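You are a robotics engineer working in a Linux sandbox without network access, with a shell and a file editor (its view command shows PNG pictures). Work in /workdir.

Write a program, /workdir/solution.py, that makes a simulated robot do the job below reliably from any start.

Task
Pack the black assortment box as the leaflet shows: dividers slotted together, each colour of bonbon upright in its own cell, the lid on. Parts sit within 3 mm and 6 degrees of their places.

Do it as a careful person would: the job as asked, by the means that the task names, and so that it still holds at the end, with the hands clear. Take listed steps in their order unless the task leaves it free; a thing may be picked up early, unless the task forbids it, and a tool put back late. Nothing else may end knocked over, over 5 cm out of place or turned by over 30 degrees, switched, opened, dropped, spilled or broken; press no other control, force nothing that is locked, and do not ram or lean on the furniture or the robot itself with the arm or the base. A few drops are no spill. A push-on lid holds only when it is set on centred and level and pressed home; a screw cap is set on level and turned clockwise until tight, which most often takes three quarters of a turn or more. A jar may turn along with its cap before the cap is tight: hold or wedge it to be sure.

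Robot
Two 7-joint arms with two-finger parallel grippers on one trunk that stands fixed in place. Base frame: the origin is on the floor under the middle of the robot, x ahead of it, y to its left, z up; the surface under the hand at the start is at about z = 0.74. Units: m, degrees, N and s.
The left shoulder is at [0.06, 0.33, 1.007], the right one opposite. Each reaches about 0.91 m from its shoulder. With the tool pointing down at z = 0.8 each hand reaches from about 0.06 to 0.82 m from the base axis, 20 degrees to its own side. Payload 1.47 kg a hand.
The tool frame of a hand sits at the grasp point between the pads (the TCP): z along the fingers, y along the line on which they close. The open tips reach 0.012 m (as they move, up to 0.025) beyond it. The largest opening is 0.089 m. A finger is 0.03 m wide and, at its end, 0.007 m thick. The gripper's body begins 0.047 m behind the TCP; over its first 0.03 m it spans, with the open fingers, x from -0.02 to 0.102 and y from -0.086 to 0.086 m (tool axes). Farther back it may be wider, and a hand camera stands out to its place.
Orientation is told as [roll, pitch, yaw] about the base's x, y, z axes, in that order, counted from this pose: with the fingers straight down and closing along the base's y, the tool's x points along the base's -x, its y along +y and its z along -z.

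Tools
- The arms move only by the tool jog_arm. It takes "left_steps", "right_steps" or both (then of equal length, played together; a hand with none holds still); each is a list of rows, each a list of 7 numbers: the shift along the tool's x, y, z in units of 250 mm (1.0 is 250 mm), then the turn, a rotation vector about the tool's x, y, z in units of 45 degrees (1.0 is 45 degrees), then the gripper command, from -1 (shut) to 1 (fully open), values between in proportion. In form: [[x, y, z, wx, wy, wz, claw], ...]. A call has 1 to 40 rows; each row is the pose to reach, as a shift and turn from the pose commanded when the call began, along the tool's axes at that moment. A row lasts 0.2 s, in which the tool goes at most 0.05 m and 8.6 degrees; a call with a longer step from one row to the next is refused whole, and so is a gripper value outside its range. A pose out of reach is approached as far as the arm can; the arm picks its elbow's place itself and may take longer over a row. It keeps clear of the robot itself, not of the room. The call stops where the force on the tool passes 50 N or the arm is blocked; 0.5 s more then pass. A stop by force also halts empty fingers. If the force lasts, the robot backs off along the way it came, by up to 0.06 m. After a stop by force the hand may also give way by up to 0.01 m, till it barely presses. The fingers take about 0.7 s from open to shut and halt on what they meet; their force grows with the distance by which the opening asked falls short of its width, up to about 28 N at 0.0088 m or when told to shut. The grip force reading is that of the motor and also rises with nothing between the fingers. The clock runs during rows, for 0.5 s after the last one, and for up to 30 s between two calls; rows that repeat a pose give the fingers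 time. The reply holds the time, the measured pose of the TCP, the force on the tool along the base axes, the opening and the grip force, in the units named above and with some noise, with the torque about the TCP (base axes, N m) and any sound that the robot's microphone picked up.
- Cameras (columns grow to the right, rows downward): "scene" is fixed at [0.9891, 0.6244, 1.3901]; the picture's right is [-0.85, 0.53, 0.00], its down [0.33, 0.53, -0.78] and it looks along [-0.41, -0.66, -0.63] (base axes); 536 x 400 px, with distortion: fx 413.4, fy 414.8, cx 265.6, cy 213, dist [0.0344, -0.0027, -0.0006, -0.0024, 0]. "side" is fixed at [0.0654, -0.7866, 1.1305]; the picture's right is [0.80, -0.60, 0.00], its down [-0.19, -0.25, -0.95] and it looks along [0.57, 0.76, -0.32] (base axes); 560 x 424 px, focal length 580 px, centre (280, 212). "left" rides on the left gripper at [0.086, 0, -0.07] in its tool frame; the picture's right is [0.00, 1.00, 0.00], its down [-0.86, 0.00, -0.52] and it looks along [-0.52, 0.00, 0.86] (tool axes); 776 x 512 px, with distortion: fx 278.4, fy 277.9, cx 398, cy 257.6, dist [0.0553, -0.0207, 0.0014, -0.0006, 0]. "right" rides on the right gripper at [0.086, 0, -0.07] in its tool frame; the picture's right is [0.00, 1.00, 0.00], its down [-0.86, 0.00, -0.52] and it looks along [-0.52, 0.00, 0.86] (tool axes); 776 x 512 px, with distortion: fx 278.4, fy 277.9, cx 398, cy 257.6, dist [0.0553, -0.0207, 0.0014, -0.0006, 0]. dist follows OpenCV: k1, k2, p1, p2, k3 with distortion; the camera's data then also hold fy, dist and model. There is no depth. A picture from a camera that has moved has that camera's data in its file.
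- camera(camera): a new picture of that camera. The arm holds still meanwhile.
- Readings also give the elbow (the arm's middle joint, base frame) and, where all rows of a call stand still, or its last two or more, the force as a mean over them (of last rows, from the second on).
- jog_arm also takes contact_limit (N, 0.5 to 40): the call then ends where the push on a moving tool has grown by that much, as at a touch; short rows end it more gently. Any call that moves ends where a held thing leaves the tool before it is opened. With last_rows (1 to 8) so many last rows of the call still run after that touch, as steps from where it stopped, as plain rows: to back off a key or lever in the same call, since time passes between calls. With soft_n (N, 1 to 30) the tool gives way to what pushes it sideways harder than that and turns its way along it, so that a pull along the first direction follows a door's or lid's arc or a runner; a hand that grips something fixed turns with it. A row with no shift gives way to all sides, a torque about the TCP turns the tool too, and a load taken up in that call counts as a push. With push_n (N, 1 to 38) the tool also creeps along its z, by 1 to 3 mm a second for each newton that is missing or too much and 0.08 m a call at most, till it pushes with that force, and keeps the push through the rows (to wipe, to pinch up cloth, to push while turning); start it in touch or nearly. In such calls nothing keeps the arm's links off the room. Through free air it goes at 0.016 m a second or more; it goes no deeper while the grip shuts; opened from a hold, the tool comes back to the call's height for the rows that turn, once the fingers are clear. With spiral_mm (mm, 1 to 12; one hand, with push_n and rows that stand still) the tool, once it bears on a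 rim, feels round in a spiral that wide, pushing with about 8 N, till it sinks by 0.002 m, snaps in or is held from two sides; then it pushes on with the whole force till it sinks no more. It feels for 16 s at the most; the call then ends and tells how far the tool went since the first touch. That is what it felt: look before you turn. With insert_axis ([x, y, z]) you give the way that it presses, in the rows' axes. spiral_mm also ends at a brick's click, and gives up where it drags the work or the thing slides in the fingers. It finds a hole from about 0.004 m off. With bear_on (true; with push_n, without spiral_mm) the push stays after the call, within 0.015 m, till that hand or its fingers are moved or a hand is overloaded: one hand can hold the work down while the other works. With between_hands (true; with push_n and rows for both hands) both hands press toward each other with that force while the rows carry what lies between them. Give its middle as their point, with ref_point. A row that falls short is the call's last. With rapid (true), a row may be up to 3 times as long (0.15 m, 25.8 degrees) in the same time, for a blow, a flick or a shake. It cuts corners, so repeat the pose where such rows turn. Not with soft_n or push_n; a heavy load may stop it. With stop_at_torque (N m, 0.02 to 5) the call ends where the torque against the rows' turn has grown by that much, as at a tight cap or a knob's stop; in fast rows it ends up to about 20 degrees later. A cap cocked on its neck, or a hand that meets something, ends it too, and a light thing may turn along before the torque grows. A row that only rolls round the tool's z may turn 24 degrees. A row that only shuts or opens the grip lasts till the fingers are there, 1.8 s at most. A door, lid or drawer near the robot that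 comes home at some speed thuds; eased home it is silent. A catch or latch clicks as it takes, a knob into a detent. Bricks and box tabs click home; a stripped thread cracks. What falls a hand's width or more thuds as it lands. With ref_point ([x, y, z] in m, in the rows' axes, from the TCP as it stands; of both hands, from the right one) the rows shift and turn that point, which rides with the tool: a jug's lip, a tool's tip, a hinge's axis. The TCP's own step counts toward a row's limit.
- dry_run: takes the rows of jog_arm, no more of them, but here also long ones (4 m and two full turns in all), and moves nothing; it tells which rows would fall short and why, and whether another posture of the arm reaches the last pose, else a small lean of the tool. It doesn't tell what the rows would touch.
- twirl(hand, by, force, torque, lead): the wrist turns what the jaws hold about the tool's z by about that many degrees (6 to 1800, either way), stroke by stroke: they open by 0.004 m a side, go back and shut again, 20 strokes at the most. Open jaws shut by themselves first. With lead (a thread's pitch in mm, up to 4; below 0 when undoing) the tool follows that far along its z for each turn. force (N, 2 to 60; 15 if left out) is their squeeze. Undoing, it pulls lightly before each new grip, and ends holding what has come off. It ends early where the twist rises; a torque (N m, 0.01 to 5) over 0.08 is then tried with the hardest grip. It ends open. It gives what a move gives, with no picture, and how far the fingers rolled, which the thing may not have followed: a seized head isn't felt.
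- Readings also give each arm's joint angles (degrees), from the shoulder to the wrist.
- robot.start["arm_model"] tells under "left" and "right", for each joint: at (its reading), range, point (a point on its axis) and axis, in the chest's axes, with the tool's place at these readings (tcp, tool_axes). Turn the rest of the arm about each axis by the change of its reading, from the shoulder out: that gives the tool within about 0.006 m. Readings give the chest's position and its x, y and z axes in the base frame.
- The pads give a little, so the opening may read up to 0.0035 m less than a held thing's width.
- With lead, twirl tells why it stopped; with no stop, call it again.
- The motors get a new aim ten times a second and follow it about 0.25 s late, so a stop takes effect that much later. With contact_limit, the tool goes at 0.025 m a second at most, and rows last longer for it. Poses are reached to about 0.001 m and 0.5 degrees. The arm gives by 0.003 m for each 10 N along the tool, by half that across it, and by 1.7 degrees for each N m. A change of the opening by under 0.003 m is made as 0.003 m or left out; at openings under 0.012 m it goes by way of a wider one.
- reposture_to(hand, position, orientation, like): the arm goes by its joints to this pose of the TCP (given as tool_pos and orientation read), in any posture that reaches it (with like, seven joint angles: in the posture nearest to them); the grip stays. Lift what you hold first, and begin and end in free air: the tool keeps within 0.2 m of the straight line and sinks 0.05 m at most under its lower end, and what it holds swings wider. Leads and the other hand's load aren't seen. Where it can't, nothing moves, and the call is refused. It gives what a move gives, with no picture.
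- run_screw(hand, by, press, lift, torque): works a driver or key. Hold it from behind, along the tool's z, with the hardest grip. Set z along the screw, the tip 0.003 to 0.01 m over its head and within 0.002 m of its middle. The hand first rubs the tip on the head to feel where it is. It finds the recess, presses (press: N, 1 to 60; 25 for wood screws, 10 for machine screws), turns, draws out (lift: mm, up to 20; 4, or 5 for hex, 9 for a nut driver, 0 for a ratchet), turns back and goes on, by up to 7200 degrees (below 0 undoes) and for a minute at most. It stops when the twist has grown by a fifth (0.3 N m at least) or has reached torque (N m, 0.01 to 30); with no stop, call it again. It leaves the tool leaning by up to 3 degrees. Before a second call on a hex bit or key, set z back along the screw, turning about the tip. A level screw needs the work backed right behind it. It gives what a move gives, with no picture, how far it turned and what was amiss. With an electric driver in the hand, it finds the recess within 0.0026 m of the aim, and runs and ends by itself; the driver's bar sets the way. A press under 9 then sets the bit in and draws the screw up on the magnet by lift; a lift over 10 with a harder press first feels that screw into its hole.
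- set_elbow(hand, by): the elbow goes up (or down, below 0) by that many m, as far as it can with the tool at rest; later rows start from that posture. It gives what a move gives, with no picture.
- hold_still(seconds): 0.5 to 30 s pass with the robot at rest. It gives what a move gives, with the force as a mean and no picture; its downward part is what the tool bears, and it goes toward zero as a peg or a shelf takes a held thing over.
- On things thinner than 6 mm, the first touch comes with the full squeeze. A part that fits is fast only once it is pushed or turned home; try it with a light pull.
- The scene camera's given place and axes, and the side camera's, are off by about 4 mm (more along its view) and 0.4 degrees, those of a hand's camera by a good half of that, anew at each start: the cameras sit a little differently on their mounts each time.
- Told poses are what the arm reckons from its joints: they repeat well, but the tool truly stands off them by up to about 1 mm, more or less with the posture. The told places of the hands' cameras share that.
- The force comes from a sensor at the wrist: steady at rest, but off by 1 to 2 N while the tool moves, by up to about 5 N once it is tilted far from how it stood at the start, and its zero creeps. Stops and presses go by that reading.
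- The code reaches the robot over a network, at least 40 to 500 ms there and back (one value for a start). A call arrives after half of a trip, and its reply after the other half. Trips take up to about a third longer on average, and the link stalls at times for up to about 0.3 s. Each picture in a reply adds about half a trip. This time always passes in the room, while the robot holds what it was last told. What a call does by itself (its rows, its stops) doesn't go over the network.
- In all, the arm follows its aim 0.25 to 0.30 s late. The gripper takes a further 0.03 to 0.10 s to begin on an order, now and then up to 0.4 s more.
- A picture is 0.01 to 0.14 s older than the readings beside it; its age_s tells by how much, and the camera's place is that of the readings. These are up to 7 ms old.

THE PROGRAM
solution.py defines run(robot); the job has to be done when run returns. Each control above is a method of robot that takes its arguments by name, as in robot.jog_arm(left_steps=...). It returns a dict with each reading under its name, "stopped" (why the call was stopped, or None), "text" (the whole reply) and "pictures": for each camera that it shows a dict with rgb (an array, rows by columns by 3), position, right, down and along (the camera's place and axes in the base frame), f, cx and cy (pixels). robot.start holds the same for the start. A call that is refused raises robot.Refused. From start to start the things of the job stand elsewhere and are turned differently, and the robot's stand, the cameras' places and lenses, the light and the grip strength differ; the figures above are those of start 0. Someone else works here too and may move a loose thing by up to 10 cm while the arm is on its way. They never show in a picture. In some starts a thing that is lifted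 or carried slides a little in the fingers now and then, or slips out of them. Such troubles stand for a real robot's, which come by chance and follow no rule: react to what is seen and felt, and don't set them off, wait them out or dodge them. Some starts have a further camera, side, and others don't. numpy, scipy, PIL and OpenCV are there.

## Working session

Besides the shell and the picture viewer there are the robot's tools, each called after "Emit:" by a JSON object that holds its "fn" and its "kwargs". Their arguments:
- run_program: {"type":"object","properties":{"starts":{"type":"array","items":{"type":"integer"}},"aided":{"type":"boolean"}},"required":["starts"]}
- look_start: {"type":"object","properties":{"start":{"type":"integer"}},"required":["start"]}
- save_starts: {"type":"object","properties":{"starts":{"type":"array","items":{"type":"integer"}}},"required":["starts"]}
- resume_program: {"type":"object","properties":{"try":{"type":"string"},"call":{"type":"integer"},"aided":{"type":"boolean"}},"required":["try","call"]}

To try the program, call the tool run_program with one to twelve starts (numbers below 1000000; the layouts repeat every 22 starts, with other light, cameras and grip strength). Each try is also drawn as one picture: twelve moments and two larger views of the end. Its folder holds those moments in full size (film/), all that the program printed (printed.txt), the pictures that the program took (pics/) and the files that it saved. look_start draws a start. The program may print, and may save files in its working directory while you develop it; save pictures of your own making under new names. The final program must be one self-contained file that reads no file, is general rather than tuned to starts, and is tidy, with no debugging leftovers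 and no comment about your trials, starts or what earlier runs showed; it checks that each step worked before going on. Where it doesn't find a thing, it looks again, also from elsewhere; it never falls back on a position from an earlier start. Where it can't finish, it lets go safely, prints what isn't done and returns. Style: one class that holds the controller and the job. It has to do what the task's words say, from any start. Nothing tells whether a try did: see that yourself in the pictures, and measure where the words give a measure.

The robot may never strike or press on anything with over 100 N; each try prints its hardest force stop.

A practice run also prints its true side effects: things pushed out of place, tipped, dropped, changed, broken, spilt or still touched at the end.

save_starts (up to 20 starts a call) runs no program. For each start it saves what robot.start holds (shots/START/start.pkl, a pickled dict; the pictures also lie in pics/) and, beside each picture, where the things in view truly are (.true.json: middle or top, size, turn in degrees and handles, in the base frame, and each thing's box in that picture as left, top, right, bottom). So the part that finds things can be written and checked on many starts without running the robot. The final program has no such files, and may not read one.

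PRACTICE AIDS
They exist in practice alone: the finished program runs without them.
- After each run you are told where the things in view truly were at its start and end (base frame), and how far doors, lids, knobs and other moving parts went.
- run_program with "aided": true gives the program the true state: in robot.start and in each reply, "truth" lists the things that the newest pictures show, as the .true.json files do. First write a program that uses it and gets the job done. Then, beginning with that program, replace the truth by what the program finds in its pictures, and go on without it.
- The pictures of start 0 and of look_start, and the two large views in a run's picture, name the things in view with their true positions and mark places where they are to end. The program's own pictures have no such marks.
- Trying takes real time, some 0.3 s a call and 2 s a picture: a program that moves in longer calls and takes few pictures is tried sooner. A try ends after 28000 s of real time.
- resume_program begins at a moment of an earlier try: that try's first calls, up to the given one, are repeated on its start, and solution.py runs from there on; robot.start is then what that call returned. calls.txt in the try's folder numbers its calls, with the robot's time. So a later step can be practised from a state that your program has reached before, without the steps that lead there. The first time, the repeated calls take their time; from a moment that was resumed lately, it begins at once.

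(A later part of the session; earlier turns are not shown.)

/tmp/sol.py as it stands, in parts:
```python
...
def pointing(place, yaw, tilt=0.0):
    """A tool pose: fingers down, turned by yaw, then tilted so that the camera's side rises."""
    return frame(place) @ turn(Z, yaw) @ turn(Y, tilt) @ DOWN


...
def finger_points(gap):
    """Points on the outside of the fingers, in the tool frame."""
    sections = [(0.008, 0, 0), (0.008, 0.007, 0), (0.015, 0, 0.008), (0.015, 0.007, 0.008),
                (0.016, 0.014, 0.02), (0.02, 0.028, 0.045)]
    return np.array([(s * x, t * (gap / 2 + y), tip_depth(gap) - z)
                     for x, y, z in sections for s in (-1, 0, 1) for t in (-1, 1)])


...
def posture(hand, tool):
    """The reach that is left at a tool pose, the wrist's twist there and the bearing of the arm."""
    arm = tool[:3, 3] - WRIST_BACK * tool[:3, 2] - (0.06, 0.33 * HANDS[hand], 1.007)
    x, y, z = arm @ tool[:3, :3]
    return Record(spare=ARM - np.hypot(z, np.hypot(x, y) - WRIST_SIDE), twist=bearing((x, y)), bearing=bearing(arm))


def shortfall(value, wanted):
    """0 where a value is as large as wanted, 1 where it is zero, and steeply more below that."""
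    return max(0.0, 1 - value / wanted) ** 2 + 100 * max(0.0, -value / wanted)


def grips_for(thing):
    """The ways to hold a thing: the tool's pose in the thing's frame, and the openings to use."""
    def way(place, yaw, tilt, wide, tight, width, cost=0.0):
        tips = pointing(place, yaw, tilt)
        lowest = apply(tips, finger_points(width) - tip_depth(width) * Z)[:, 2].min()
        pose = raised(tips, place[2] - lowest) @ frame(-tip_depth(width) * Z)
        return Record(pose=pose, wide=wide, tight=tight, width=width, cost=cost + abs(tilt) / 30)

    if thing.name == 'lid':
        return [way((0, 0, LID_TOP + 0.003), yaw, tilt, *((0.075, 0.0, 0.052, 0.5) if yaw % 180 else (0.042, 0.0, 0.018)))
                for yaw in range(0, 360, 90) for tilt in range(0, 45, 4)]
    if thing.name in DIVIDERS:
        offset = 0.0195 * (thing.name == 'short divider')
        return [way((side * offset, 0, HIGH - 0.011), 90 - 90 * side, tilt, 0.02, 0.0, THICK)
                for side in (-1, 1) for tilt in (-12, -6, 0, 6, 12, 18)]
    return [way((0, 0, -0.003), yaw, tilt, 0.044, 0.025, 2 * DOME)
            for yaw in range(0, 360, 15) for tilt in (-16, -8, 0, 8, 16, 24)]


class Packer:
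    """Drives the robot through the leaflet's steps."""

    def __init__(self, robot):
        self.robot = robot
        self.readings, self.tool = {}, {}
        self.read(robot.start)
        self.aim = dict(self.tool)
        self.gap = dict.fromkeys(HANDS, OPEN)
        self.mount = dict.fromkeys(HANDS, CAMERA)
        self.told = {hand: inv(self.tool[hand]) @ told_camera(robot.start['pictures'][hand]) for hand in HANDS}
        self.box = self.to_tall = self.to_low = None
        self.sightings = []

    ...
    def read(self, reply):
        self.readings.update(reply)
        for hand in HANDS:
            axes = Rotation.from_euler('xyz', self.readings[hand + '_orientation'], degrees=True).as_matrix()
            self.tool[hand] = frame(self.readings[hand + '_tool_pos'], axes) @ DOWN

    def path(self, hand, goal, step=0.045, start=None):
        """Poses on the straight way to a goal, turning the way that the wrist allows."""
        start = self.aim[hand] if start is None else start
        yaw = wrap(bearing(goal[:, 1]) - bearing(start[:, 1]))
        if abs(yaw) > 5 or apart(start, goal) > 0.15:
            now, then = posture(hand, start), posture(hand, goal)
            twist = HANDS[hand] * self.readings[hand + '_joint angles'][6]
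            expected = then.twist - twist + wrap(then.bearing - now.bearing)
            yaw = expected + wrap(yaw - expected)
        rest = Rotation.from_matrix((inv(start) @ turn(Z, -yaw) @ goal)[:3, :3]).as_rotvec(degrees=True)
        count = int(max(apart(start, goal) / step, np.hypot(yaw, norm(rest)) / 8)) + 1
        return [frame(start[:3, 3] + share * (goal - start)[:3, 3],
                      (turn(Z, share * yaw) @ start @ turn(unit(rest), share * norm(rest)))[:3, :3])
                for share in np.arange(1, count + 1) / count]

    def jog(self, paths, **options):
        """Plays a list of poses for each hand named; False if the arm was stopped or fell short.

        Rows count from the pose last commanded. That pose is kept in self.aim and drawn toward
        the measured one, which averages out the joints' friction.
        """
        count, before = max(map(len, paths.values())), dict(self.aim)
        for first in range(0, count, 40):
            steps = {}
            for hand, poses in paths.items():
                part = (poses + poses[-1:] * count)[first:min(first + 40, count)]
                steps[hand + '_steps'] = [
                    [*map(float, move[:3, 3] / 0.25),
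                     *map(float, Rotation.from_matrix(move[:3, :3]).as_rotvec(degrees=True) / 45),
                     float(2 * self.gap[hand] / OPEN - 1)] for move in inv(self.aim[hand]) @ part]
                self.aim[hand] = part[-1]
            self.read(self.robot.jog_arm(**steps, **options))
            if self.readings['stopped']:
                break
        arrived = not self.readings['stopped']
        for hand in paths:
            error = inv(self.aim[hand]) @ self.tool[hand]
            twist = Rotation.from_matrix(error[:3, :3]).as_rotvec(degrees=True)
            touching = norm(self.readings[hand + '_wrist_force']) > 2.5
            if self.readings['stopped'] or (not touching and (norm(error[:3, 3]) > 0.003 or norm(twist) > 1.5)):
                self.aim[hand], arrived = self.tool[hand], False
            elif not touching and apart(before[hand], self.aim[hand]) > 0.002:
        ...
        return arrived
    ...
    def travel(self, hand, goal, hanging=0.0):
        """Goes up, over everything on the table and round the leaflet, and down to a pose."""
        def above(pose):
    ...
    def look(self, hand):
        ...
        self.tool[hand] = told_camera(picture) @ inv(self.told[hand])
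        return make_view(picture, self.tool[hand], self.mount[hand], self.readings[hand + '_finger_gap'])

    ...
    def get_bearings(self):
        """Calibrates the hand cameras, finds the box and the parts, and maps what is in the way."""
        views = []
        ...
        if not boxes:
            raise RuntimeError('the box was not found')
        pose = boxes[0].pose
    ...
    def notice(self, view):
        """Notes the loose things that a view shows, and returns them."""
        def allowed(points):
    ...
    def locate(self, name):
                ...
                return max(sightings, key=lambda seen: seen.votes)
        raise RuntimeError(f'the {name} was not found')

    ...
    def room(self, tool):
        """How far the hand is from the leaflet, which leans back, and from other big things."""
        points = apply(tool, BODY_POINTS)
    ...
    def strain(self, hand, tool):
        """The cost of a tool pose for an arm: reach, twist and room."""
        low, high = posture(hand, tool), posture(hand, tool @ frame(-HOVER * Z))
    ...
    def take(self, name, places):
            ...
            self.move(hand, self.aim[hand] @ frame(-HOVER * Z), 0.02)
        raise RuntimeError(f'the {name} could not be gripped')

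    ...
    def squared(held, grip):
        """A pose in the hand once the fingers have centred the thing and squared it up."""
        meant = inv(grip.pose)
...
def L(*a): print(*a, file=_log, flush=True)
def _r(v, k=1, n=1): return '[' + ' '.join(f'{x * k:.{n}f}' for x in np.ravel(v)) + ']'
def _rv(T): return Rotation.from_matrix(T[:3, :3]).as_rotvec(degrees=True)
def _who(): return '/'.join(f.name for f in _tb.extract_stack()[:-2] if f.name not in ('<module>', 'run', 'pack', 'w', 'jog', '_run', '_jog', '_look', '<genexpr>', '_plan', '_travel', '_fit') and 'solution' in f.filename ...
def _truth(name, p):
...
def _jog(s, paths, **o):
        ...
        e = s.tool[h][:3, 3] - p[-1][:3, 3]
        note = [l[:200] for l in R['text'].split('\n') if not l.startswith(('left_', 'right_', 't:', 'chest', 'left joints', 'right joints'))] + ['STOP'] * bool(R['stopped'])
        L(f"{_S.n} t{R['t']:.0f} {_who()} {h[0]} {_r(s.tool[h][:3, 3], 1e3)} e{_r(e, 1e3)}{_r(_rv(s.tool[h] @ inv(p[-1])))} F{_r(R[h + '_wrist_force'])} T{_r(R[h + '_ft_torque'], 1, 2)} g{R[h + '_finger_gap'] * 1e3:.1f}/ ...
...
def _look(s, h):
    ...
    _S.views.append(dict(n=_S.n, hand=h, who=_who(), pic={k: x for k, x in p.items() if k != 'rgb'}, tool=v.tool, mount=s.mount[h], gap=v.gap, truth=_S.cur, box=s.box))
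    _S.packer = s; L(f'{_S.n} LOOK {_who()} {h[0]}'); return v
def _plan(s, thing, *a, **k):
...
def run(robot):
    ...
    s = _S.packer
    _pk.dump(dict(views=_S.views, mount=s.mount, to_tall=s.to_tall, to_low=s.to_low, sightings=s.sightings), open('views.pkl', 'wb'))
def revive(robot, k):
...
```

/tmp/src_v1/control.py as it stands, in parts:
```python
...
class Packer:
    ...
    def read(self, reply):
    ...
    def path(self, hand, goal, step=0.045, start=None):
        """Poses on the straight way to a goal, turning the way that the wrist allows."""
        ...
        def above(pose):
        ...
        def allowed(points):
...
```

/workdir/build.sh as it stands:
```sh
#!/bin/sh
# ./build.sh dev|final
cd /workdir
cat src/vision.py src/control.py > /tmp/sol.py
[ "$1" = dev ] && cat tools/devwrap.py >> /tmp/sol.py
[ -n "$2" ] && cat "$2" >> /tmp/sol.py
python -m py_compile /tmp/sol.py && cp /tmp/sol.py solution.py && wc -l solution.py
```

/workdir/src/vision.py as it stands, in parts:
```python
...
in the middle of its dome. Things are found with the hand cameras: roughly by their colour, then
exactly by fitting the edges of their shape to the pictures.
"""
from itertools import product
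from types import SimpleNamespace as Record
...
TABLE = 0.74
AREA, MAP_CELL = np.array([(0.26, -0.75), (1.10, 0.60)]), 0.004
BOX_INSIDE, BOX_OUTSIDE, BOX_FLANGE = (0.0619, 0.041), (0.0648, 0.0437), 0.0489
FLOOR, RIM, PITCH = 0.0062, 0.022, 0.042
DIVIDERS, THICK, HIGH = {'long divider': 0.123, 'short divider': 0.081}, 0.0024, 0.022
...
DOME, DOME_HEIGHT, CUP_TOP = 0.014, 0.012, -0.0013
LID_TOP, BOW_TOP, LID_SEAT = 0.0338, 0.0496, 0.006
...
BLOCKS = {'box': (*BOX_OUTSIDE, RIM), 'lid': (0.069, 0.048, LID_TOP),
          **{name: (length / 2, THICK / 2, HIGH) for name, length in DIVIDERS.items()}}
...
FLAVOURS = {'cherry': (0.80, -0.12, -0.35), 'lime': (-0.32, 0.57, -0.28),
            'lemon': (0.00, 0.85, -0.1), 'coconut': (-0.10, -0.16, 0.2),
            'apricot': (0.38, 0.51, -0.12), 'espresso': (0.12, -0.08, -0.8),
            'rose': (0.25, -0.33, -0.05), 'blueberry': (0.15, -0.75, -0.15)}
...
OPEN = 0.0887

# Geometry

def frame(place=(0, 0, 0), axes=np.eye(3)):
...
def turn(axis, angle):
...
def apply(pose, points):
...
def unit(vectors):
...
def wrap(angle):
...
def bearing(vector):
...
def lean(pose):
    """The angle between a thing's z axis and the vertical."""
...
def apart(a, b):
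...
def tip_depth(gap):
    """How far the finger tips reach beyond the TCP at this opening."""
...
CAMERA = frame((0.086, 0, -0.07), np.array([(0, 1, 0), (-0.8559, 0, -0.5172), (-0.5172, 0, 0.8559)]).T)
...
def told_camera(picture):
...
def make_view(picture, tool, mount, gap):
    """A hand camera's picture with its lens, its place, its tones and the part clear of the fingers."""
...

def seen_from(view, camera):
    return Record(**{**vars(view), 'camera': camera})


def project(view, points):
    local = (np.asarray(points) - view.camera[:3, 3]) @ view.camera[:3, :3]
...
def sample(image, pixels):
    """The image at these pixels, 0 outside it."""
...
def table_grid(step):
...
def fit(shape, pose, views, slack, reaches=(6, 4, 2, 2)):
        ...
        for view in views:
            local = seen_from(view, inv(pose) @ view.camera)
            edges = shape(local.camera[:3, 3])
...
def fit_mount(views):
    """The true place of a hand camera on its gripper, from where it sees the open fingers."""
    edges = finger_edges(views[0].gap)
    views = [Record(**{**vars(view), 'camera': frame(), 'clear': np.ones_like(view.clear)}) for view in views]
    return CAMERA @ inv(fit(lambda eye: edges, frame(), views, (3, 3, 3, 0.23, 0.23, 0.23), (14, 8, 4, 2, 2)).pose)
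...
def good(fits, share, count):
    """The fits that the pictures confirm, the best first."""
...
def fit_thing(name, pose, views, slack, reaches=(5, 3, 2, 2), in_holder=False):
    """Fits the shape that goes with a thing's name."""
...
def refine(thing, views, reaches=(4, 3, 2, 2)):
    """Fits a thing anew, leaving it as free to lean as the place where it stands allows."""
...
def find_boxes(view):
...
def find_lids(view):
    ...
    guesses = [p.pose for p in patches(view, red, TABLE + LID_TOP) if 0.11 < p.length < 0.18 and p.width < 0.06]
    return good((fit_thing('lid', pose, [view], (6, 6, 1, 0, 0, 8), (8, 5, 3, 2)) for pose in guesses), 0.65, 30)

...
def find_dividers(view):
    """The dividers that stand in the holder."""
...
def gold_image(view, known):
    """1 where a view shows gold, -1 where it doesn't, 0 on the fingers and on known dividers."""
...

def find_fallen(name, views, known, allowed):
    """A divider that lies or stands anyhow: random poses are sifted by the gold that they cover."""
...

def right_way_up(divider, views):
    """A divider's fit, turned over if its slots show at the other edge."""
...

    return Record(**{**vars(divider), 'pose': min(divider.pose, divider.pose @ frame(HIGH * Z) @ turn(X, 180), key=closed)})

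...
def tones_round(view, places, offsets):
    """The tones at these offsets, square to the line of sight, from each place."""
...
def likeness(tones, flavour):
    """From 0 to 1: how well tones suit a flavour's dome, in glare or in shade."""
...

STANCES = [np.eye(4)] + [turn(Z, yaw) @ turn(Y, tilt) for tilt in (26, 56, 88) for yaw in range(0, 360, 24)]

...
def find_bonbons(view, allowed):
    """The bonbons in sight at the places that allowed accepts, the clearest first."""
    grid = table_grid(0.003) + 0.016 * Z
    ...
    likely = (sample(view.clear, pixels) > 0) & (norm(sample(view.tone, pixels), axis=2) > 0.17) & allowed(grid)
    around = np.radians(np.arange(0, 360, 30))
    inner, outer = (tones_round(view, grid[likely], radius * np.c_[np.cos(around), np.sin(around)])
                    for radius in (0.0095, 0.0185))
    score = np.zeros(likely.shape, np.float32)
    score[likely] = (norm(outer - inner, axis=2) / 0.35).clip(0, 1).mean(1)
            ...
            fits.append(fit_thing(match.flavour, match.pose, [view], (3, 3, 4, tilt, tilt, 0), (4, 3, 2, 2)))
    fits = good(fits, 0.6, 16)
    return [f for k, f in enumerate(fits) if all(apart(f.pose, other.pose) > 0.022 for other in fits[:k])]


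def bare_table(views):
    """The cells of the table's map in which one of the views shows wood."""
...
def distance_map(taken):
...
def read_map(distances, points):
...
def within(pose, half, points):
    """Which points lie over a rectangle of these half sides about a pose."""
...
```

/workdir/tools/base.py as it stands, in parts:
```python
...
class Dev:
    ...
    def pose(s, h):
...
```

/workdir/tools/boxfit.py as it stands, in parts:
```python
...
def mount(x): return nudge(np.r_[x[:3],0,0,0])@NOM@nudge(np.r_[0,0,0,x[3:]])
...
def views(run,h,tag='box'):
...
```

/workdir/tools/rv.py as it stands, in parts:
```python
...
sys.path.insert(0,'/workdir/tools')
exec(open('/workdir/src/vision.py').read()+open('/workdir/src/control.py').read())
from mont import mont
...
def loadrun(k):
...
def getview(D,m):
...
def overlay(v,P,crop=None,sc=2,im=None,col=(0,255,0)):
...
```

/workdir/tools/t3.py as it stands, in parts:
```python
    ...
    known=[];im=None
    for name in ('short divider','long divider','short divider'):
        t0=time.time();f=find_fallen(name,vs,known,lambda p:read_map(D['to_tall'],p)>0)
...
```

View /workdir/view/a.png

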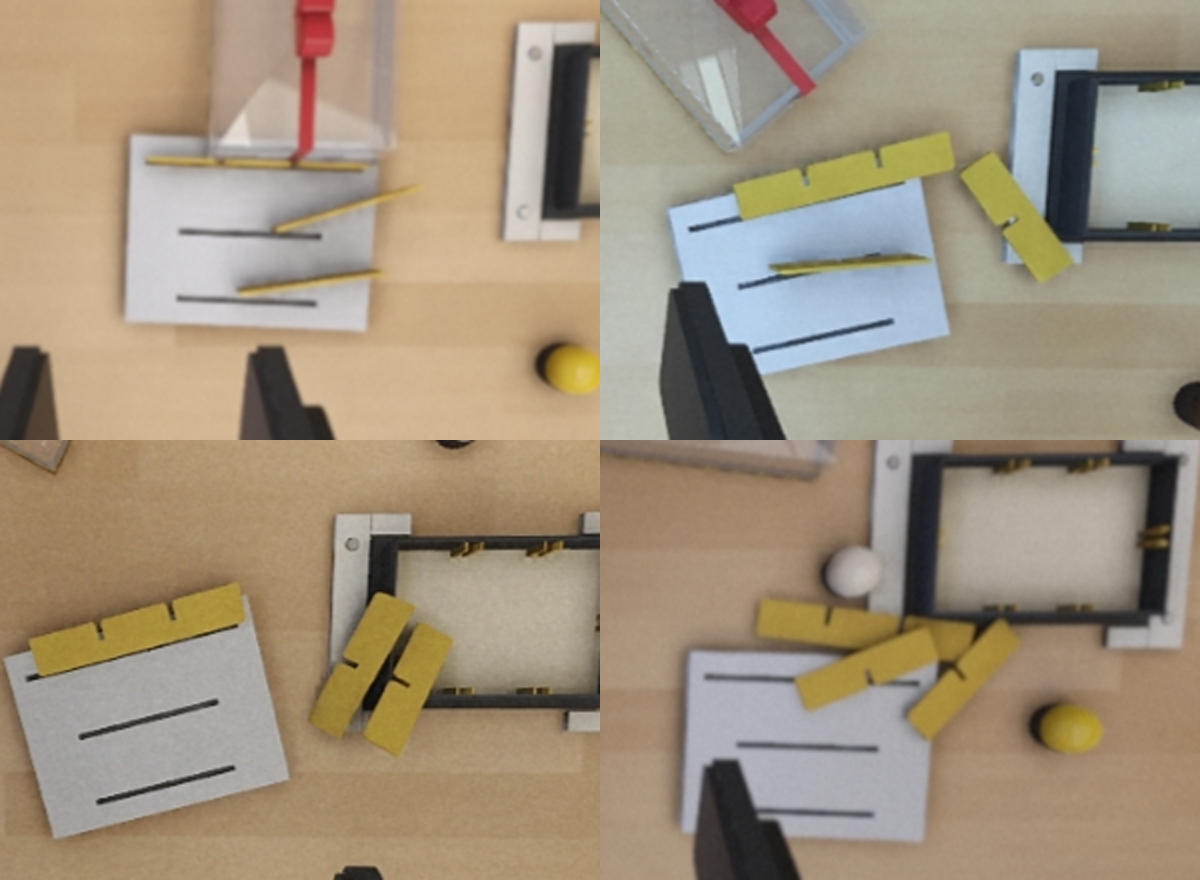

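```bash
cd /workdir && python -X faulthandler tools/t3.py 2>&1 | head -12; python -c "import cv2,numpy;print(cv2.__version__,numpy.__version__)"
```

```text
Fatal Python error: Segmentation fault

Current thread 0x00007efe04eb6780 (most recent call first):
  File "/workdir/tools/t3.py", line 17 in <module>

Extension modules: numpy._core._multiarray_umath, numpy.linalg._umath_linalg, scipy._lib._ccallback_c, _cyutility, scipy._cyutility, numpy.random._common, numpy.random.bit_generator, numpy.random._bounded_integers, numpy.random._pcg64, numpy.random._mt19937, numpy.random._generator, numpy.random._philox, numpy.random._sfc64, numpy.random.mtrand, scipy.sparse._sparsetools, _csparsetools, scipy.sparse._csparsetools, scipy.spatial._ckdtree, scipy._lib.messagestream, scipy.linalg._fblas, scipy.linalg._flapack, scipy.linalg.cython_lapack, scipy.linalg._cythonized_array_utils, scipy.linalg._solve_toeplitz, scipy.linalg._decomp_lu_cython, scipy.linalg._matfuncs_schur_sqrtm, scipy.linalg._matfuncs_expm, scipy.linalg._linalg_pythran, scipy.linalg.cython_blas, scipy.linalg._decomp_update, scipy.spatial._qhull, scipy.spatial._voronoi, scipy.special._ufuncs_cxx, scipy.special._ellip_harm_2, scipy.special._special_ufuncs, scipy.special._gufuncs, scipy.special._ufuncs, scipy.special._specfun, scipy.special._comb, scipy.spatial._hausdorff, scipy.spatial._distance_wrap, scipy.spatial.transform._rotation, scipy.spatial.transform._rigid_transform (total: 43)
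4.12.0 2.3.5
```

```bash
cd /workdir && cat > /tmp/d.py <<'E'
import sys,time; sys.path.insert(0,'/workdir/tools')
import rv
from rv import *
f0=rv.good
def g(fits,a,b):
    for f in fits[:3]: print('   ',(apply(f.pose,HIGH/2*Z)*1e3).round(),round(bearing(f.pose[:,0])),round(lean(f.pose)),round(f.share,2),f.count,(f.doubt*1e3).round(2))
    return f0(fits,a,b)
rv.good=g
for r in (0,10,2,16):
    D=loadrun(f'013_start{r}');vs=[getview(D,m) for m in D['views'][-6:] if m['hand']=='left']
    for name in ('short divider','long divider'):
        print(r,name,len(find_fallen(name,vs,[],lambda p:read_map(D['to_tall'],p)>0)))
E
python /tmp/d.py
```

```text
    [509.  -5. 732.] 73 91 0.36 78 [1.89 0.91 0.21]
    [509.  -6. 732.] 74 93 0.36 77 [1.89 0.84 0.23]
    [509.  -5. 733.] 76 96 0.38 81 [1.91 0.83 0.22]
0 short divider 0
    [517.  20. 763.] 57 129 0.43 93 [1.82 0.67 0.16]
    [517.  21. 764.] 57 129 0.44 94 [1.72 0.82 0.17]
    [516.  18. 763.] 58 131 0.37 79 [1.91 0.58 0.16]
0 long divider 0
    [598.  83. 753.] 105 86 0.87 185 [0.43 0.64 0.17]
    [598.  83. 753.] 105 86 0.87 184 [0.43 0.64 0.17]
    [598.  82. 753.] 105 86 0.87 185 [0.44 0.62 0.16]
10 short divider 1
    [593. 101. 753.] 104 87 0.94 180 [0.32 0.67 0.16]
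    [593. 101. 753.] 104 86 0.94 181 [0.32 0.66 0.16]
    [593. 101. 753.] 104 87 0.94 181 [0.32 0.69 0.15]
10 long divider 1
    [642. 283. 753.] 105 85 0.91 164 [0.24 0.87 0.08]
    [642. 283. 753.] 105 85 0.91 163 [0.24 0.88 0.08]
    [642. 283. 753.] 105 85 0.91 163 [0.25 0.86 0.08]
2 short divider 1
    [647. 263. 752.] 105 86 0.91 157 [0.25 0.91 0.09]
    [647. 263. 752.] 105 85 0.92 158 [0.25 0.86 0.09]
    [647. 263. 752.] 105 86 0.91 157 [0.25 0.88 0.09]
2 long divider 1
    [598.  83. 748.] 80 89 0.38 81 [0.28 1.84 0.16]
    [598.  83. 749.] 80 90 0.36 78 [0.31 1.92 0.17]
    [598.  83. 748.] 80 89 0.38 81 [0.29 1.91 0.18]
16 short divider 0
    [601. 104. 742.] 82 90 0.7 142 [0.29 1.23 0.1 ]
    [601. 104. 742.] 82 90 0.71 144 [0.29 1.21 0.1 ]
    [601. 103. 743.] 81 98 0.6 123 [0.28 1.39 0.11]
16 long divider 0
```

```bash
cd /workdir && python - <<'E'
s=open('src/vision.py').read()
a=s.index('def find_fallen'); b=s.index('def right_way_up')
s=s[:a]+'''def sift_poses(name, places, views, golds):
    """The poses near these places in which a divider covers the most gold, bred from random ones."""
    random = np.random.default_rng(0)
    face = np.array(list(product(np.linspace(-0.48, 0.48, 13) * DIVIDERS[name], [0], (-0.009, 0, 0.009))))
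    trials = np.c_[random.choice(places, 6000), random.uniform((0, -20, 0), (180, 20, 180), (6000, 3))]
    for spread in (1.0, 0.7, 0.5, 0.35, 0.25, 0.15, 0.1):
        axes = Rotation.from_euler('xyz', trials[:, 3:], degrees=True).as_matrix()
        points = trials[:, None, :3] + face @ axes.transpose(0, 2, 1)
        score = sum(sample(gold, project(view, points)).mean(1)
                    * (0.12 + abs((unit(trials[:, :3] - view.camera[:3, 3]) * axes[..., 1]).sum(1)))
                    for view, gold in zip(views, golds))
        best = np.argsort(-score)[:80]
        poses = [frame(trials[k, :3], axes[k]) @ frame(-HIGH / 2 * Z) for k in best[:40:8]]
        trials = np.tile(trials[best], (30, 1))
        trials[80:] += spread * random.normal(0, (0.005, 0.005, 0.004, 14, 5, 5), trials[80:].shape)
    return poses


def find_fallen(name, views, known, allowed):
    """The divider that lies or stands anyhow and isn't one of the known ones; it takes two views."""
    golds, grid = [gold_image(view, known) for view in views], table_grid(0.002)
    layers = grid + np.arange(0.001, 0.04, 0.004)[:, None, None, None] * Z
    golden = sum(sample(gold, project(view, layers)) for view, gold in zip(views, golds)) > 1.2
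    spots = cv2.dilate(np.uint8(golden.any(0) & allowed(grid)), np.ones((4, 4), np.uint8))
    count, labels, boxes, _ = cv2.connectedComponentsWithStats(spots)
    poses = [pose for k in range(1, count) if 0.002 * np.hypot(*boxes[k, 2:4]) > 0.06
             for pose in sift_poses(name, layers[golden & (labels == k)], views, golds)]
    fits = [fit_thing(name, pose, views, (4, 4, 4, 10, 4, 4), (8, 5, 3, 2, 2)) for pose in poses]
    return [right_way_up(found, views) for found in good(fits, 0.6, 50) if found.doubt[0] < 0.001][:1]


'''+s[b:]
open('src/vision.py','w').write(s)
s=open('tools/t3.py').read()
s=s.replace("('short divider','long divider','short divider')","('long divider','short divider','short divider')").replace("im=None","im=overlay(vs[1],np.zeros((1,3)))")
open('tools/t3.py','w').write(s)
E
python tools/t3.py
```

```text
10 long divider [ 0.1 -1.  -0.1] 104 87 true long divider -76.0 90 0.95 182 [0.32 0.68 0.15] 1.3
10 short divider [ 0.7 -1.5  0.3] 38 90 true short divider -143.0 88 0.95 206 [0.36 0.65 0.36] 1.1
10 short divider [ 0.2 -0.3  2.3] 94 7 true short divider -85.0 0 0.98 169 [0.7  0.21 0.94] 1.0
2 long divider [-0.7 -0.7 -0.6] 105 86 true long divider -75.0 90 0.91 156 [0.25 0.89 0.09] 1.0
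2 short divider [-1.5 -1.4 -4.2] 158 84 true short divider -24.0 63 0.88 155 [0.28 1.28 0.27] 1.0
2 short divider [-1.  -1.4 -2.2] 148 93 true short divider -31.0 86 0.97 166 [0.83 1.07 0.49] 0.8
16 long divider [-0.6  0.  -3.8] 82 91 true long divider -98.0 90 0.71 144 [0.29 1.19 0.1 ] 0.9
16 short divider [-1.1 -2.3 -4.8] 135 77 true short divider -45.0 101 0.88 189 [0.41 0.58 0.64] 0.9
16 short divider [ 1.  -2.  -3.5] 116 81 true short divider -68.0 90 0.68 132 [0.29 0.92 0.44] 1.0
```

View /workdir/view/a.png

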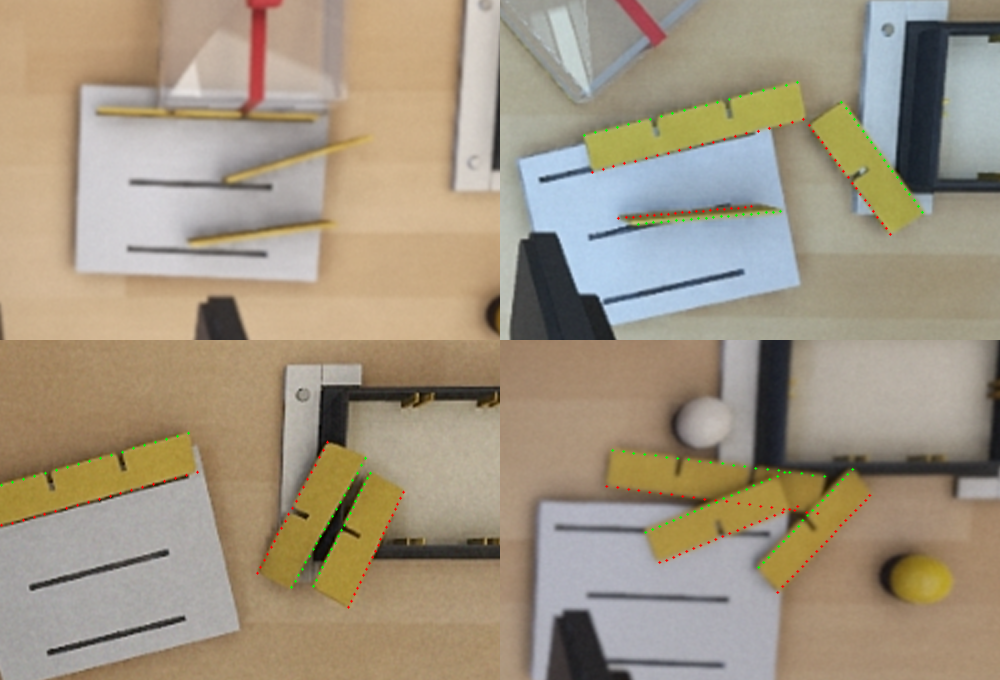

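```bash
cd /workdir && python - <<'E'
s=open('src/vision.py').read()
def rep(a,b):
    global s
    assert s.count(a)==1,(s.count(a),a)
    s=s.replace(a,b)
rep('''    return good((fit_thing('lid', pose, [view], (6, 6, 1, 0, 0, 8), (8, 5, 3, 2)) for pose in guesses), 0.65, 30)''',
'''    return good((fit_thing('lid', pose, [view], (6, 6, 4, 1, 2, 8), (8, 5, 3, 2)) for pose in guesses), 0.65, 30)''')
rep('''    """The bonbons in sight at the places that allowed accepts, the clearest first."""''',
'''    """The bonbons in sight at the places that allowed accepts, the clearest first, all taken as upright."""''')
rep('''    fits = good(fits, 0.6, 16)
    return [f for k, f in enumerate(fits) if all(apart(f.pose, other.pose) > 0.022 for other in fits[:k])]
''','''    fits = [changed(found, pose=frame(found.pose[:3, 3])) for found in good(fits, 0.6, 16)]
    return [f for k, f in enumerate(fits) if all(apart(f.pose, other.pose) > 0.022 for other in fits[:k])]


def best_stance(bonbon, views):
    """A bonbon fitted anew: as it was thought to stand, unless another stance suits the views much better."""
    best = refine(bonbon, views)
    if best.share < 0.9:
        place = frame(best.pose[:3, 3])
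        others = [fit_thing(bonbon.name, place @ stance, views, (3, 3, 3, *[10 * (lean(stance) > 1)] * 2, 0), (7, 4, 3, 2, 2))
                  for stance in STANCES[:1] + STANCES[1::2]]
        other = max(others, key=lambda found: found.share - lean(found.pose) / 1000)
        if other.share - lean(other.pose) / 1000 > best.share - lean(best.pose) / 1000 + 0.07:
            best = other
    return best


def find_in_cell(name, seat, view):
    """The bonbon that stands upright in a cell, seen from above."""
    fits = [fit_thing(name, seat @ frame((x, y, 0)), [view], (3, 3, 0.3, 0, 0, 0))
            for x, y in product((-0.004, 0, 0.004), repeat=2)]
    return [found for found in good(fits, 0.6, 20)[:1]
            if likeness(tones_round(view, found.pose[None, :3, 3], 0.007 * RING), name).mean() > 0.3]
''')
rep('''    around = np.radians(np.arange(0, 360, 30))
    inner, outer = (tones_round(view, grid[likely], radius * np.c_[np.cos(around), np.sin(around)])
                    for radius in (0.0095, 0.0185))
''','''    inner, outer = (tones_round(view, grid[likely], radius * RING) for radius in (0.0095, 0.0185))
''')
rep('''STANCES = [''','''RING = np.array([turn(Z, angle)[:2, 0] for angle in range(0, 360, 30)])
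STANCES = [''')
rep('''def seen_from(view, camera):
    return Record(**{**vars(view), 'camera': camera})


''','')
rep('''# Geometry
''','''def changed(record, **changes):
    return Record(**{**vars(record), **changes})


# Geometry
''')
rep("seen_from(view, inv(pose) @ view.camera)","changed(view, camera=inv(pose) @ view.camera)")
rep("Record(**{**vars(view), 'camera': frame(), 'clear': np.ones_like(view.clear)})","changed(view, camera=frame(), clear=np.ones_like(view.clear))")
rep("Record(**{**vars(divider), 'pose': min(divider.pose, divider.pose @ frame(HIGH * Z) @ turn(X, 180), key=closed)})","changed(divider, pose=min(divider.pose, divider.pose @ frame(HIGH * Z) @ turn(X, 180), key=closed))")
s=s.rstrip('\n')+'''


def distance_to(thing, points):
    """Roughly how far points are from a thing's surface; the box counts with its walls alone."""
    local = apply(inv(thing.pose), points)
    if thing.name in FLAVOURS:
        return norm(local, axis=1) - DOME
    length, width, height = BLOCKS[thing.name]
    level = (abs(local[:, :2]) - (length, width)).max(1)
    if thing.name == 'box':
        level = np.maximum(level, -0.003 - level)
    return np.maximum(level, abs(local[:, 2] - height / 2) - height / 2)
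'''
open('src/vision.py','w').write(s)
E
cat > tools/t4.py <<'E'
import sys,time; sys.path.insert(0,'/workdir/tools')
from rv import *
import rv
R=sys.argv[1:] or [os.path.basename(d) for d in sorted(glob.glob('/workdir/runs/01[23]_*'))]
for r in R:
    D=loadrun(r);V=D['views'];out=[]
    for a,b in zip(V,V[1:]):
        if not(a['who'].endswith('take') and b['who'].endswith('take') and a['hand']==b['hand'] and b['n']-a['n']==2 and 0.04<a['gap']<0.046):continue
        T=[t for t in b['truth'] if 'bonbon' in t['name'] and norm(b['tool'][:3,3]-t['centre'])<0.03]
        if not T:continue
        t=T[0];name=t['name'].split()[0];vs=[getview(D,a),getview(D,b)]
        th=Record(name=name,pose=frame(np.array(t['centre'])+[.001,-.001,-.001]),in_holder=False)
        u=refine(th,vs);f=best_stance(th,vs)
        out.append(f"{name[:3]} t{t['tilt']} u{u.share:.2f}"+(f" -> {lean(f.pose):.0f} {f.share:.2f}" if lean(f.pose)>1 else ''))
    print(r,' | '.join(out))
E
time python tools/t4.py
```

```text
012_start10 che t0 u0.86 | lim t0 u0.87 | lem t0 u0.77 | coc t0 u0.75 -> 2 0.91 | apr t0 u0.72 | esp t0 u0.84
012_start11 
012_start21 che t0 u0.93 | lim t0 u0.91 | lem t0 u0.92 | coc t0 u0.80 -> 1 0.89 | apr t0 u0.88 | esp t23 u0.58 -> 21 0.90
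012_start24 che t0 u0.83 | lim t0 u0.86 | lem t0 u0.77 | coc t0 u0.85 | apr t0 u0.86
012_start3 che t0 u0.66 -> 3 0.74 | lim t0 u0.91 | lem t0 u0.92
012_start37 che t0 u0.89 | lim t0 u0.83 | lem t0 u0.86 | coc t0 u0.74 | coc t0 u0.81 | apr t0 u0.90 | esp t0 u0.85
013_start0 che t0 u0.85 | lim t0 u0.89 | lem t0 u0.89 | coc t0 u0.82 | apr t0 u0.88
013_start10 che t0 u0.88 | lim t0 u0.71 | lem t0 u0.79 | coc t0 u0.78 | apr t0 u0.75 | esp t0 u0.81
013_start16 che t0 u0.88 | lim t0 u0.91 | lem t0 u0.86 | coc t0 u0.77 | apr t0 u0.89
013_start2 che t0 u0.93 | lim t0 u0.89 | lem t0 u0.84 | coc t0 u0.99 | apr t0 u0.93
real	0m9.923s
user	0m10.026s
sys	0m0.080s
```

```bash
cd /workdir && sed -i 's/if best.share < 0.9:/if best.share < 0.8:/' src/vision.py && python - <<'E'
s=open('src/vision.py').read()
def rep(a,b):
    global s
    assert s.count(a)==1,(s.count(a),a)
    s=s.replace(a,b)
rep('''    return [found for found in good(fits, 0.6, 20)[:1]
            if likeness(tones_round(view, found.pose[None, :3, 3], 0.007 * RING), name).mean() > 0.3]
''','''    return next((found for found in good(fits, 0.6, 20)[:1] if has_its_colour(found, view)), None)
''')
rep('''def best_stance(''','''def has_its_colour(bonbon, view):
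    return likeness(tones_round(view, bonbon.pose[None, :3, 3], 0.007 * RING), bonbon.name).mean() > 0.3


def best_stance(''')
open('src/vision.py','w').write(s)
E
cat > src/control.py <<'E'


# The leaflet: each part with its seat in the frame of the box, whose x runs to the right and y to the back.

CELLS = {name: frame((column * PITCH, row * PITCH, FLOOR + DOME_HEIGHT))
         for row, names in [(0.5, ('cherry', 'lime', 'lemon')), (-0.5, ('coconut', 'apricot', 'espresso'))]
         for column, name in zip((-1, 0, 1), names)}
STEPS = [('long divider', frame(FLOOR * Z)),
         *(('short divider', frame((side * PITCH / 2, 0, FLOOR)) @ turn(Z, 90)) for side in (-1, 1)),
         *CELLS.items(),
         ('lid', frame(LID_SEAT * Z))]


# The robot

HANDS = {'left': 1, 'right': -1}
DOWN = turn(Y, 180)
ARM, WRIST_BACK, WRIST_SIDE = 0.6488, 0.247, 0.076
EASY_JOINTS = [35, -20, -35, 125, -15, 70, 0]
TRAVEL_HEIGHT = TABLE + 0.064
HOVER = 0.05

# Rounds of places from which both hands look over the table: forward, sideways, height, yaw and tilt.
ROUNDS = [[(0.50, 0.26, 0.98, 0, 0), (0.54, 0.24, 0.98, 0, 26), (0.65, 0.33, 1.01, 0, 26)],
          [(0.42, 0.16, 0.95, 0, 10), (0.52, 0.14, 0.95, 0, 20), (0.60, 0.20, 0.97, 0, 26)],
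          [(0.42, 0.42, 0.95, 0, 10), (0.52, 0.45, 0.95, 0, 20), (0.62, 0.42, 0.97, 0, 26)]]

BODY_POINTS = np.array([(x, s * y, z) for s in (-1, 0, 1) for x, y, z in [
    (-0.02, 0.07, -0.05), (0.02, 0.07, -0.05), (0.06, 0.03, -0.047), (0.102, 0.03, -0.047), (0.11, 0.03, -0.1),
    (-0.04, 0.04, -0.09), (-0.065, 0.04, -0.13), (0.05, 0.05, -0.15), (-0.05, 0.05, -0.22), (0.05, 0.05, -0.22)]])


def finger_points(gap):
    """Points on the outside of the fingers, in the tool frame."""
    sections = [(0.008, 0, 0), (0.008, 0.007, 0), (0.015, 0, 0.008), (0.015, 0.007, 0.008),
                (0.016, 0.014, 0.02), (0.02, 0.028, 0.045)]
    return np.array([(s * x, t * (gap / 2 + y), tip_depth(gap) - z)
                     for x, y, z in sections for s in (-1, 0, 1) for t in (-1, 1)])


def pointing(place, yaw, tilt=0.0):
    """A tool pose: fingers down, turned by yaw, then tilted so that the camera's side rises."""
    return frame(place) @ turn(Z, yaw) @ turn(Y, tilt) @ DOWN


def raised(pose, by):
    return frame(by * Z) @ pose


def with_tips_at(tool, gap, height):
    """A tool pose, raised or lowered until the fingers' lowest point is at this height."""
    return raised(tool, height - apply(tool, finger_points(gap))[:, 2].min())


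def posture(hand, tool):
    """The reach that is left at a tool pose, the wrist's twist there and the bearing of the arm."""
    arm = tool[:3, 3] - WRIST_BACK * tool[:3, 2] - (0.06, 0.33 * HANDS[hand], 1.007)
    x, y, z = arm @ tool[:3, :3]
    return Record(spare=ARM - np.hypot(z, np.hypot(x, y) - WRIST_SIDE), twist=bearing((x, y)), bearing=bearing(arm))


def shortfall(value, wanted):
    """0 where a value is as large as wanted, 1 where it is zero, and steeply more below that."""
    return max(0.0, 1 - value / wanted) ** 2 + 100 * max(0.0, -value / wanted)


# Grips. Each has the tool's pose in the thing's frame, the openings to come with and to ask for, and
# the width that is then held. A thing held in a makeshift grip can't go into the box just so.

def grip_at(tips, wide, tight, width, cost, hands=tuple(HANDS), makeshift=False):
    return Record(pose=tips @ frame(-tip_depth(width) * Z), wide=wide, tight=tight, width=width,
                  cost=cost, hands=hands, makeshift=makeshift)


def lid_grips():
    """The bow, across its width or else from end to end."""
    return [grip_at(pointing((0, 0, LID_TOP + 0.003 + lift), yaw, tilt), wide, 0.0, width, cost + tilt / 30)
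            for yaws, wide, width, cost in [((0, 180), 0.042, 0.018, 0), ((90, 270), 0.075, 0.052, 0.5)]
            for yaw in yaws for tilt in range(0, 45, 4) for lift in [0.008 * np.sin(np.radians(tilt))]]


def face_grips(name):
    """A divider's upper half; a short one beside its middle, where the long one will cross it."""
    offsets = (-0.0195, 0.0195) if name == 'short divider' else (0.0,)
    return [grip_at(pointing((x, 0, HIGH - 0.011 + 0.008 * np.sin(np.radians(abs(tilt)))), yaw, tilt),
                    0.02, 0.0, THICK, abs(tilt) / 30 + 0.5 * (x * (90 - yaw) < 0))
            for x in offsets for yaw in (0, 180) for tilt in (-12, -6, 0, 6, 12, 18)]


def edge_grips(divider):
    """A lying divider, lightly by its long edges, so that the other hand can get at its top."""
    down = -np.sign(divider.pose[2, 1]) * Y
    offsets = (0.018, 0.03) if divider.name == 'short divider' else (0.037, 0.05)
    return [grip_at(frame(way * x * X + THICK / 2 * down + HIGH / 2 * Z, np.c_[np.cross(side * Z, down), side * Z, down]),
                    0.031, 0.019, HIGH, 0.0, (hand,), True)
            for hand, side in HANDS.items() for x in offsets for way in (-1, 1)]


def bonbon_grips(bonbon):
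    """Gently round the middle; a toppled one from so far to one side that the wrist can right it."""
    def round_middle(tool, cost, makeshift):
        return grip_at(tool @ frame(0.003 * Z), 0.044, 0.025, 2 * DOME, cost, makeshift=makeshift)

    if lean(bonbon.pose) < 38:
        return [round_middle(pointing((0, 0, 0), yaw, tilt), abs(tilt) / 30, False)
                for yaw in range(0, 360, 15) for tilt in (-16, -8, 0, 8, 16, 24)]
    return [round_middle(inv(bonbon.pose) @ pointing(bonbon.pose[:3, 3], bearing(bonbon.pose[:, 2]) + yaw, tilt), cost, True)
            for yaw, tilt, cost in [(0, 50, 0), (0, 44, 0.5), (0, 38, 1.5), (180, -20, 0), (180, -14, 0.5), (180, -8, 1.5)]]


def grips_for(thing):
    if thing.name in DIVIDERS:
        return face_grips(thing.name) if lean(thing.pose) < 42 else edge_grips(thing)
    return lid_grips() if thing.name == 'lid' else bonbon_grips(thing)


class Packer:
    """Drives the robot through the leaflet's steps."""

    def __init__(self, robot):
        self.robot = robot
        self.readings, self.tool = {}, {}
        self.read(robot.start)
        self.aim = dict(self.tool)
        self.gap = dict.fromkeys(HANDS, OPEN)
        self.mount = dict.fromkeys(HANDS, CAMERA)
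        self.told = {hand: inv(self.tool[hand]) @ told_camera(robot.start['pictures'][hand]) for hand in HANDS}
        self.box = self.to_tall = self.to_low = None
        self.sightings, self.last_seen, self.bad_grips = [], {}, []
        self.loads, self.done = {}, []

    # Moving

    def read(self, reply):
        self.readings.update(reply)
        for hand in HANDS:
            axes = Rotation.from_euler('xyz', self.readings[hand + '_orientation'], degrees=True).as_matrix()
            self.tool[hand] = frame(self.readings[hand + '_tool_pos'], axes) @ DOWN

    def path(self, hand, goal, step=0.045, start=None):
        """Poses on the straight way to a goal, turning the way that the wrist allows."""
        start = self.aim[hand] if start is None else start
        yaw = wrap(bearing(goal[:, 1]) - bearing(start[:, 1]))
        if abs(yaw) > 5 or apart(start, goal) > 0.15:
            now, then = posture(hand, start), posture(hand, goal)
            twist = HANDS[hand] * self.readings[hand + '_joint angles'][6]
            expected = then.twist - twist + wrap(then.bearing - now.bearing)
            yaw = expected + wrap(yaw - expected)
        rest = Rotation.from_matrix((inv(start) @ turn(Z, -yaw) @ goal)[:3, :3]).as_rotvec(degrees=True)
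        count = int(max(apart(start, goal) / step, (abs(yaw) + norm(rest)) / 8)) + 1
        return [frame(start[:3, 3] + share * (goal - start)[:3, 3],
                      (turn(Z, share * yaw) @ start @ turn(unit(rest), share * norm(rest)))[:3, :3])
                for share in np.arange(1, count + 1) / count]

    def jog(self, paths, **options):
        """Plays a list of poses for each hand named; False if the arm was stopped or fell short.

        Rows count from the pose last commanded. That pose is kept in self.aim and drawn toward
        the measured one, which averages out the joints' friction.
        """
        count, before = max(map(len, paths.values())), dict(self.aim)
        for first in range(0, count, 40):
            steps = {}
            for hand, poses in paths.items():
                part = (poses + poses[-1:] * count)[first:min(first + 40, count)]
                steps[hand + '_steps'] = [
                    [*map(float, move[:3, 3] / 0.25),
                     *map(float, Rotation.from_matrix(move[:3, :3]).as_rotvec(degrees=True) / 45),
                     float(2 * self.gap[hand] / OPEN - 1)] for move in inv(self.aim[hand]) @ part]
                self.aim[hand] = part[-1]
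            self.read(self.robot.jog_arm(**steps, **options))
            if self.readings['stopped'] or any(apart(self.aim[hand], self.tool[hand]) > 0.02 for hand in paths):
                break
        arrived = not self.readings['stopped']
        for hand in paths:
            error = inv(self.aim[hand]) @ self.tool[hand]
            twist = Rotation.from_matrix(error[:3, :3]).as_rotvec(degrees=True)
            touching = norm(self.readings[hand + '_wrist_force']) > 2.5 and norm(error[:3, 3]) < 0.012
            if self.readings['stopped'] or (not touching and (norm(error[:3, 3]) > 0.003 or norm(twist) > 1.5)):
                self.aim[hand], arrived = self.tool[hand], False
            elif not touching and apart(before[hand], self.aim[hand]) > 0.002:
                self.aim[hand] = self.aim[hand] @ frame(0.3 * error[:3, 3]) @ turn(twist, 0.3)
        return arrived

    def move(self, hand, goal, step=0.045, **options):
        return self.jog({hand: self.path(hand, goal, step)}, **options)

    def settle(self, hand, goal, tolerance):
        """Takes out what the joints' friction left of the way to a goal; False if the hand can't get there."""
        for _ in range(4):
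            error = (goal - self.tool[hand])[:3, 3]
            if (abs(error) < tolerance).all() or self.readings['stopped']:
                break
            self.move(hand, frame(0.6 * error) @ self.aim[hand] if norm(error) < 0.0015 else goal, contact_limit=5)
        return apart(goal, self.tool[hand]) < 0.0025

    def set_gap(self, hand, gap):
        self.gap[hand] = gap
        self.jog({hand: [self.aim[hand]]})

    def glide(self, hand, goal):
        """Goes up, over everything on the table and round the leaflet, and down to a pose."""
        hanging = 0.0 if hand not in self.loads else 0.04 if self.loads[hand].name == 'lid' else 0.012

        def above(pose):
            lowest = apply(pose, np.r_[finger_points(self.gap[hand]), BODY_POINTS])[:, 2].min()
            return raised(pose, max(0.0, TRAVEL_HEIGHT + hanging - lowest))

        start = self.aim[hand]
        if norm((goal - start)[:2, 3]) < 0.02 and goal[:3, 0] @ start[:3, 0] > 0.97:
            arrived = self.move(hand, goal, 0.02)
        else:
            poses = [above(pose) for pose in self.path(hand, above(goal), 0.04, above(start))]
            bow = np.sin(np.pi * np.arange(1, len(poses) + 1) / len(poses))
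            for back in np.arange(0, 0.16, 0.02):
                detour = [frame(-back * share * X) @ pose for share, pose in zip(bow, poses)]
                if min(self.room(pose) for pose in detour) >= min(0.015, self.room(poses[0]), self.room(poses[-1])):
                    break
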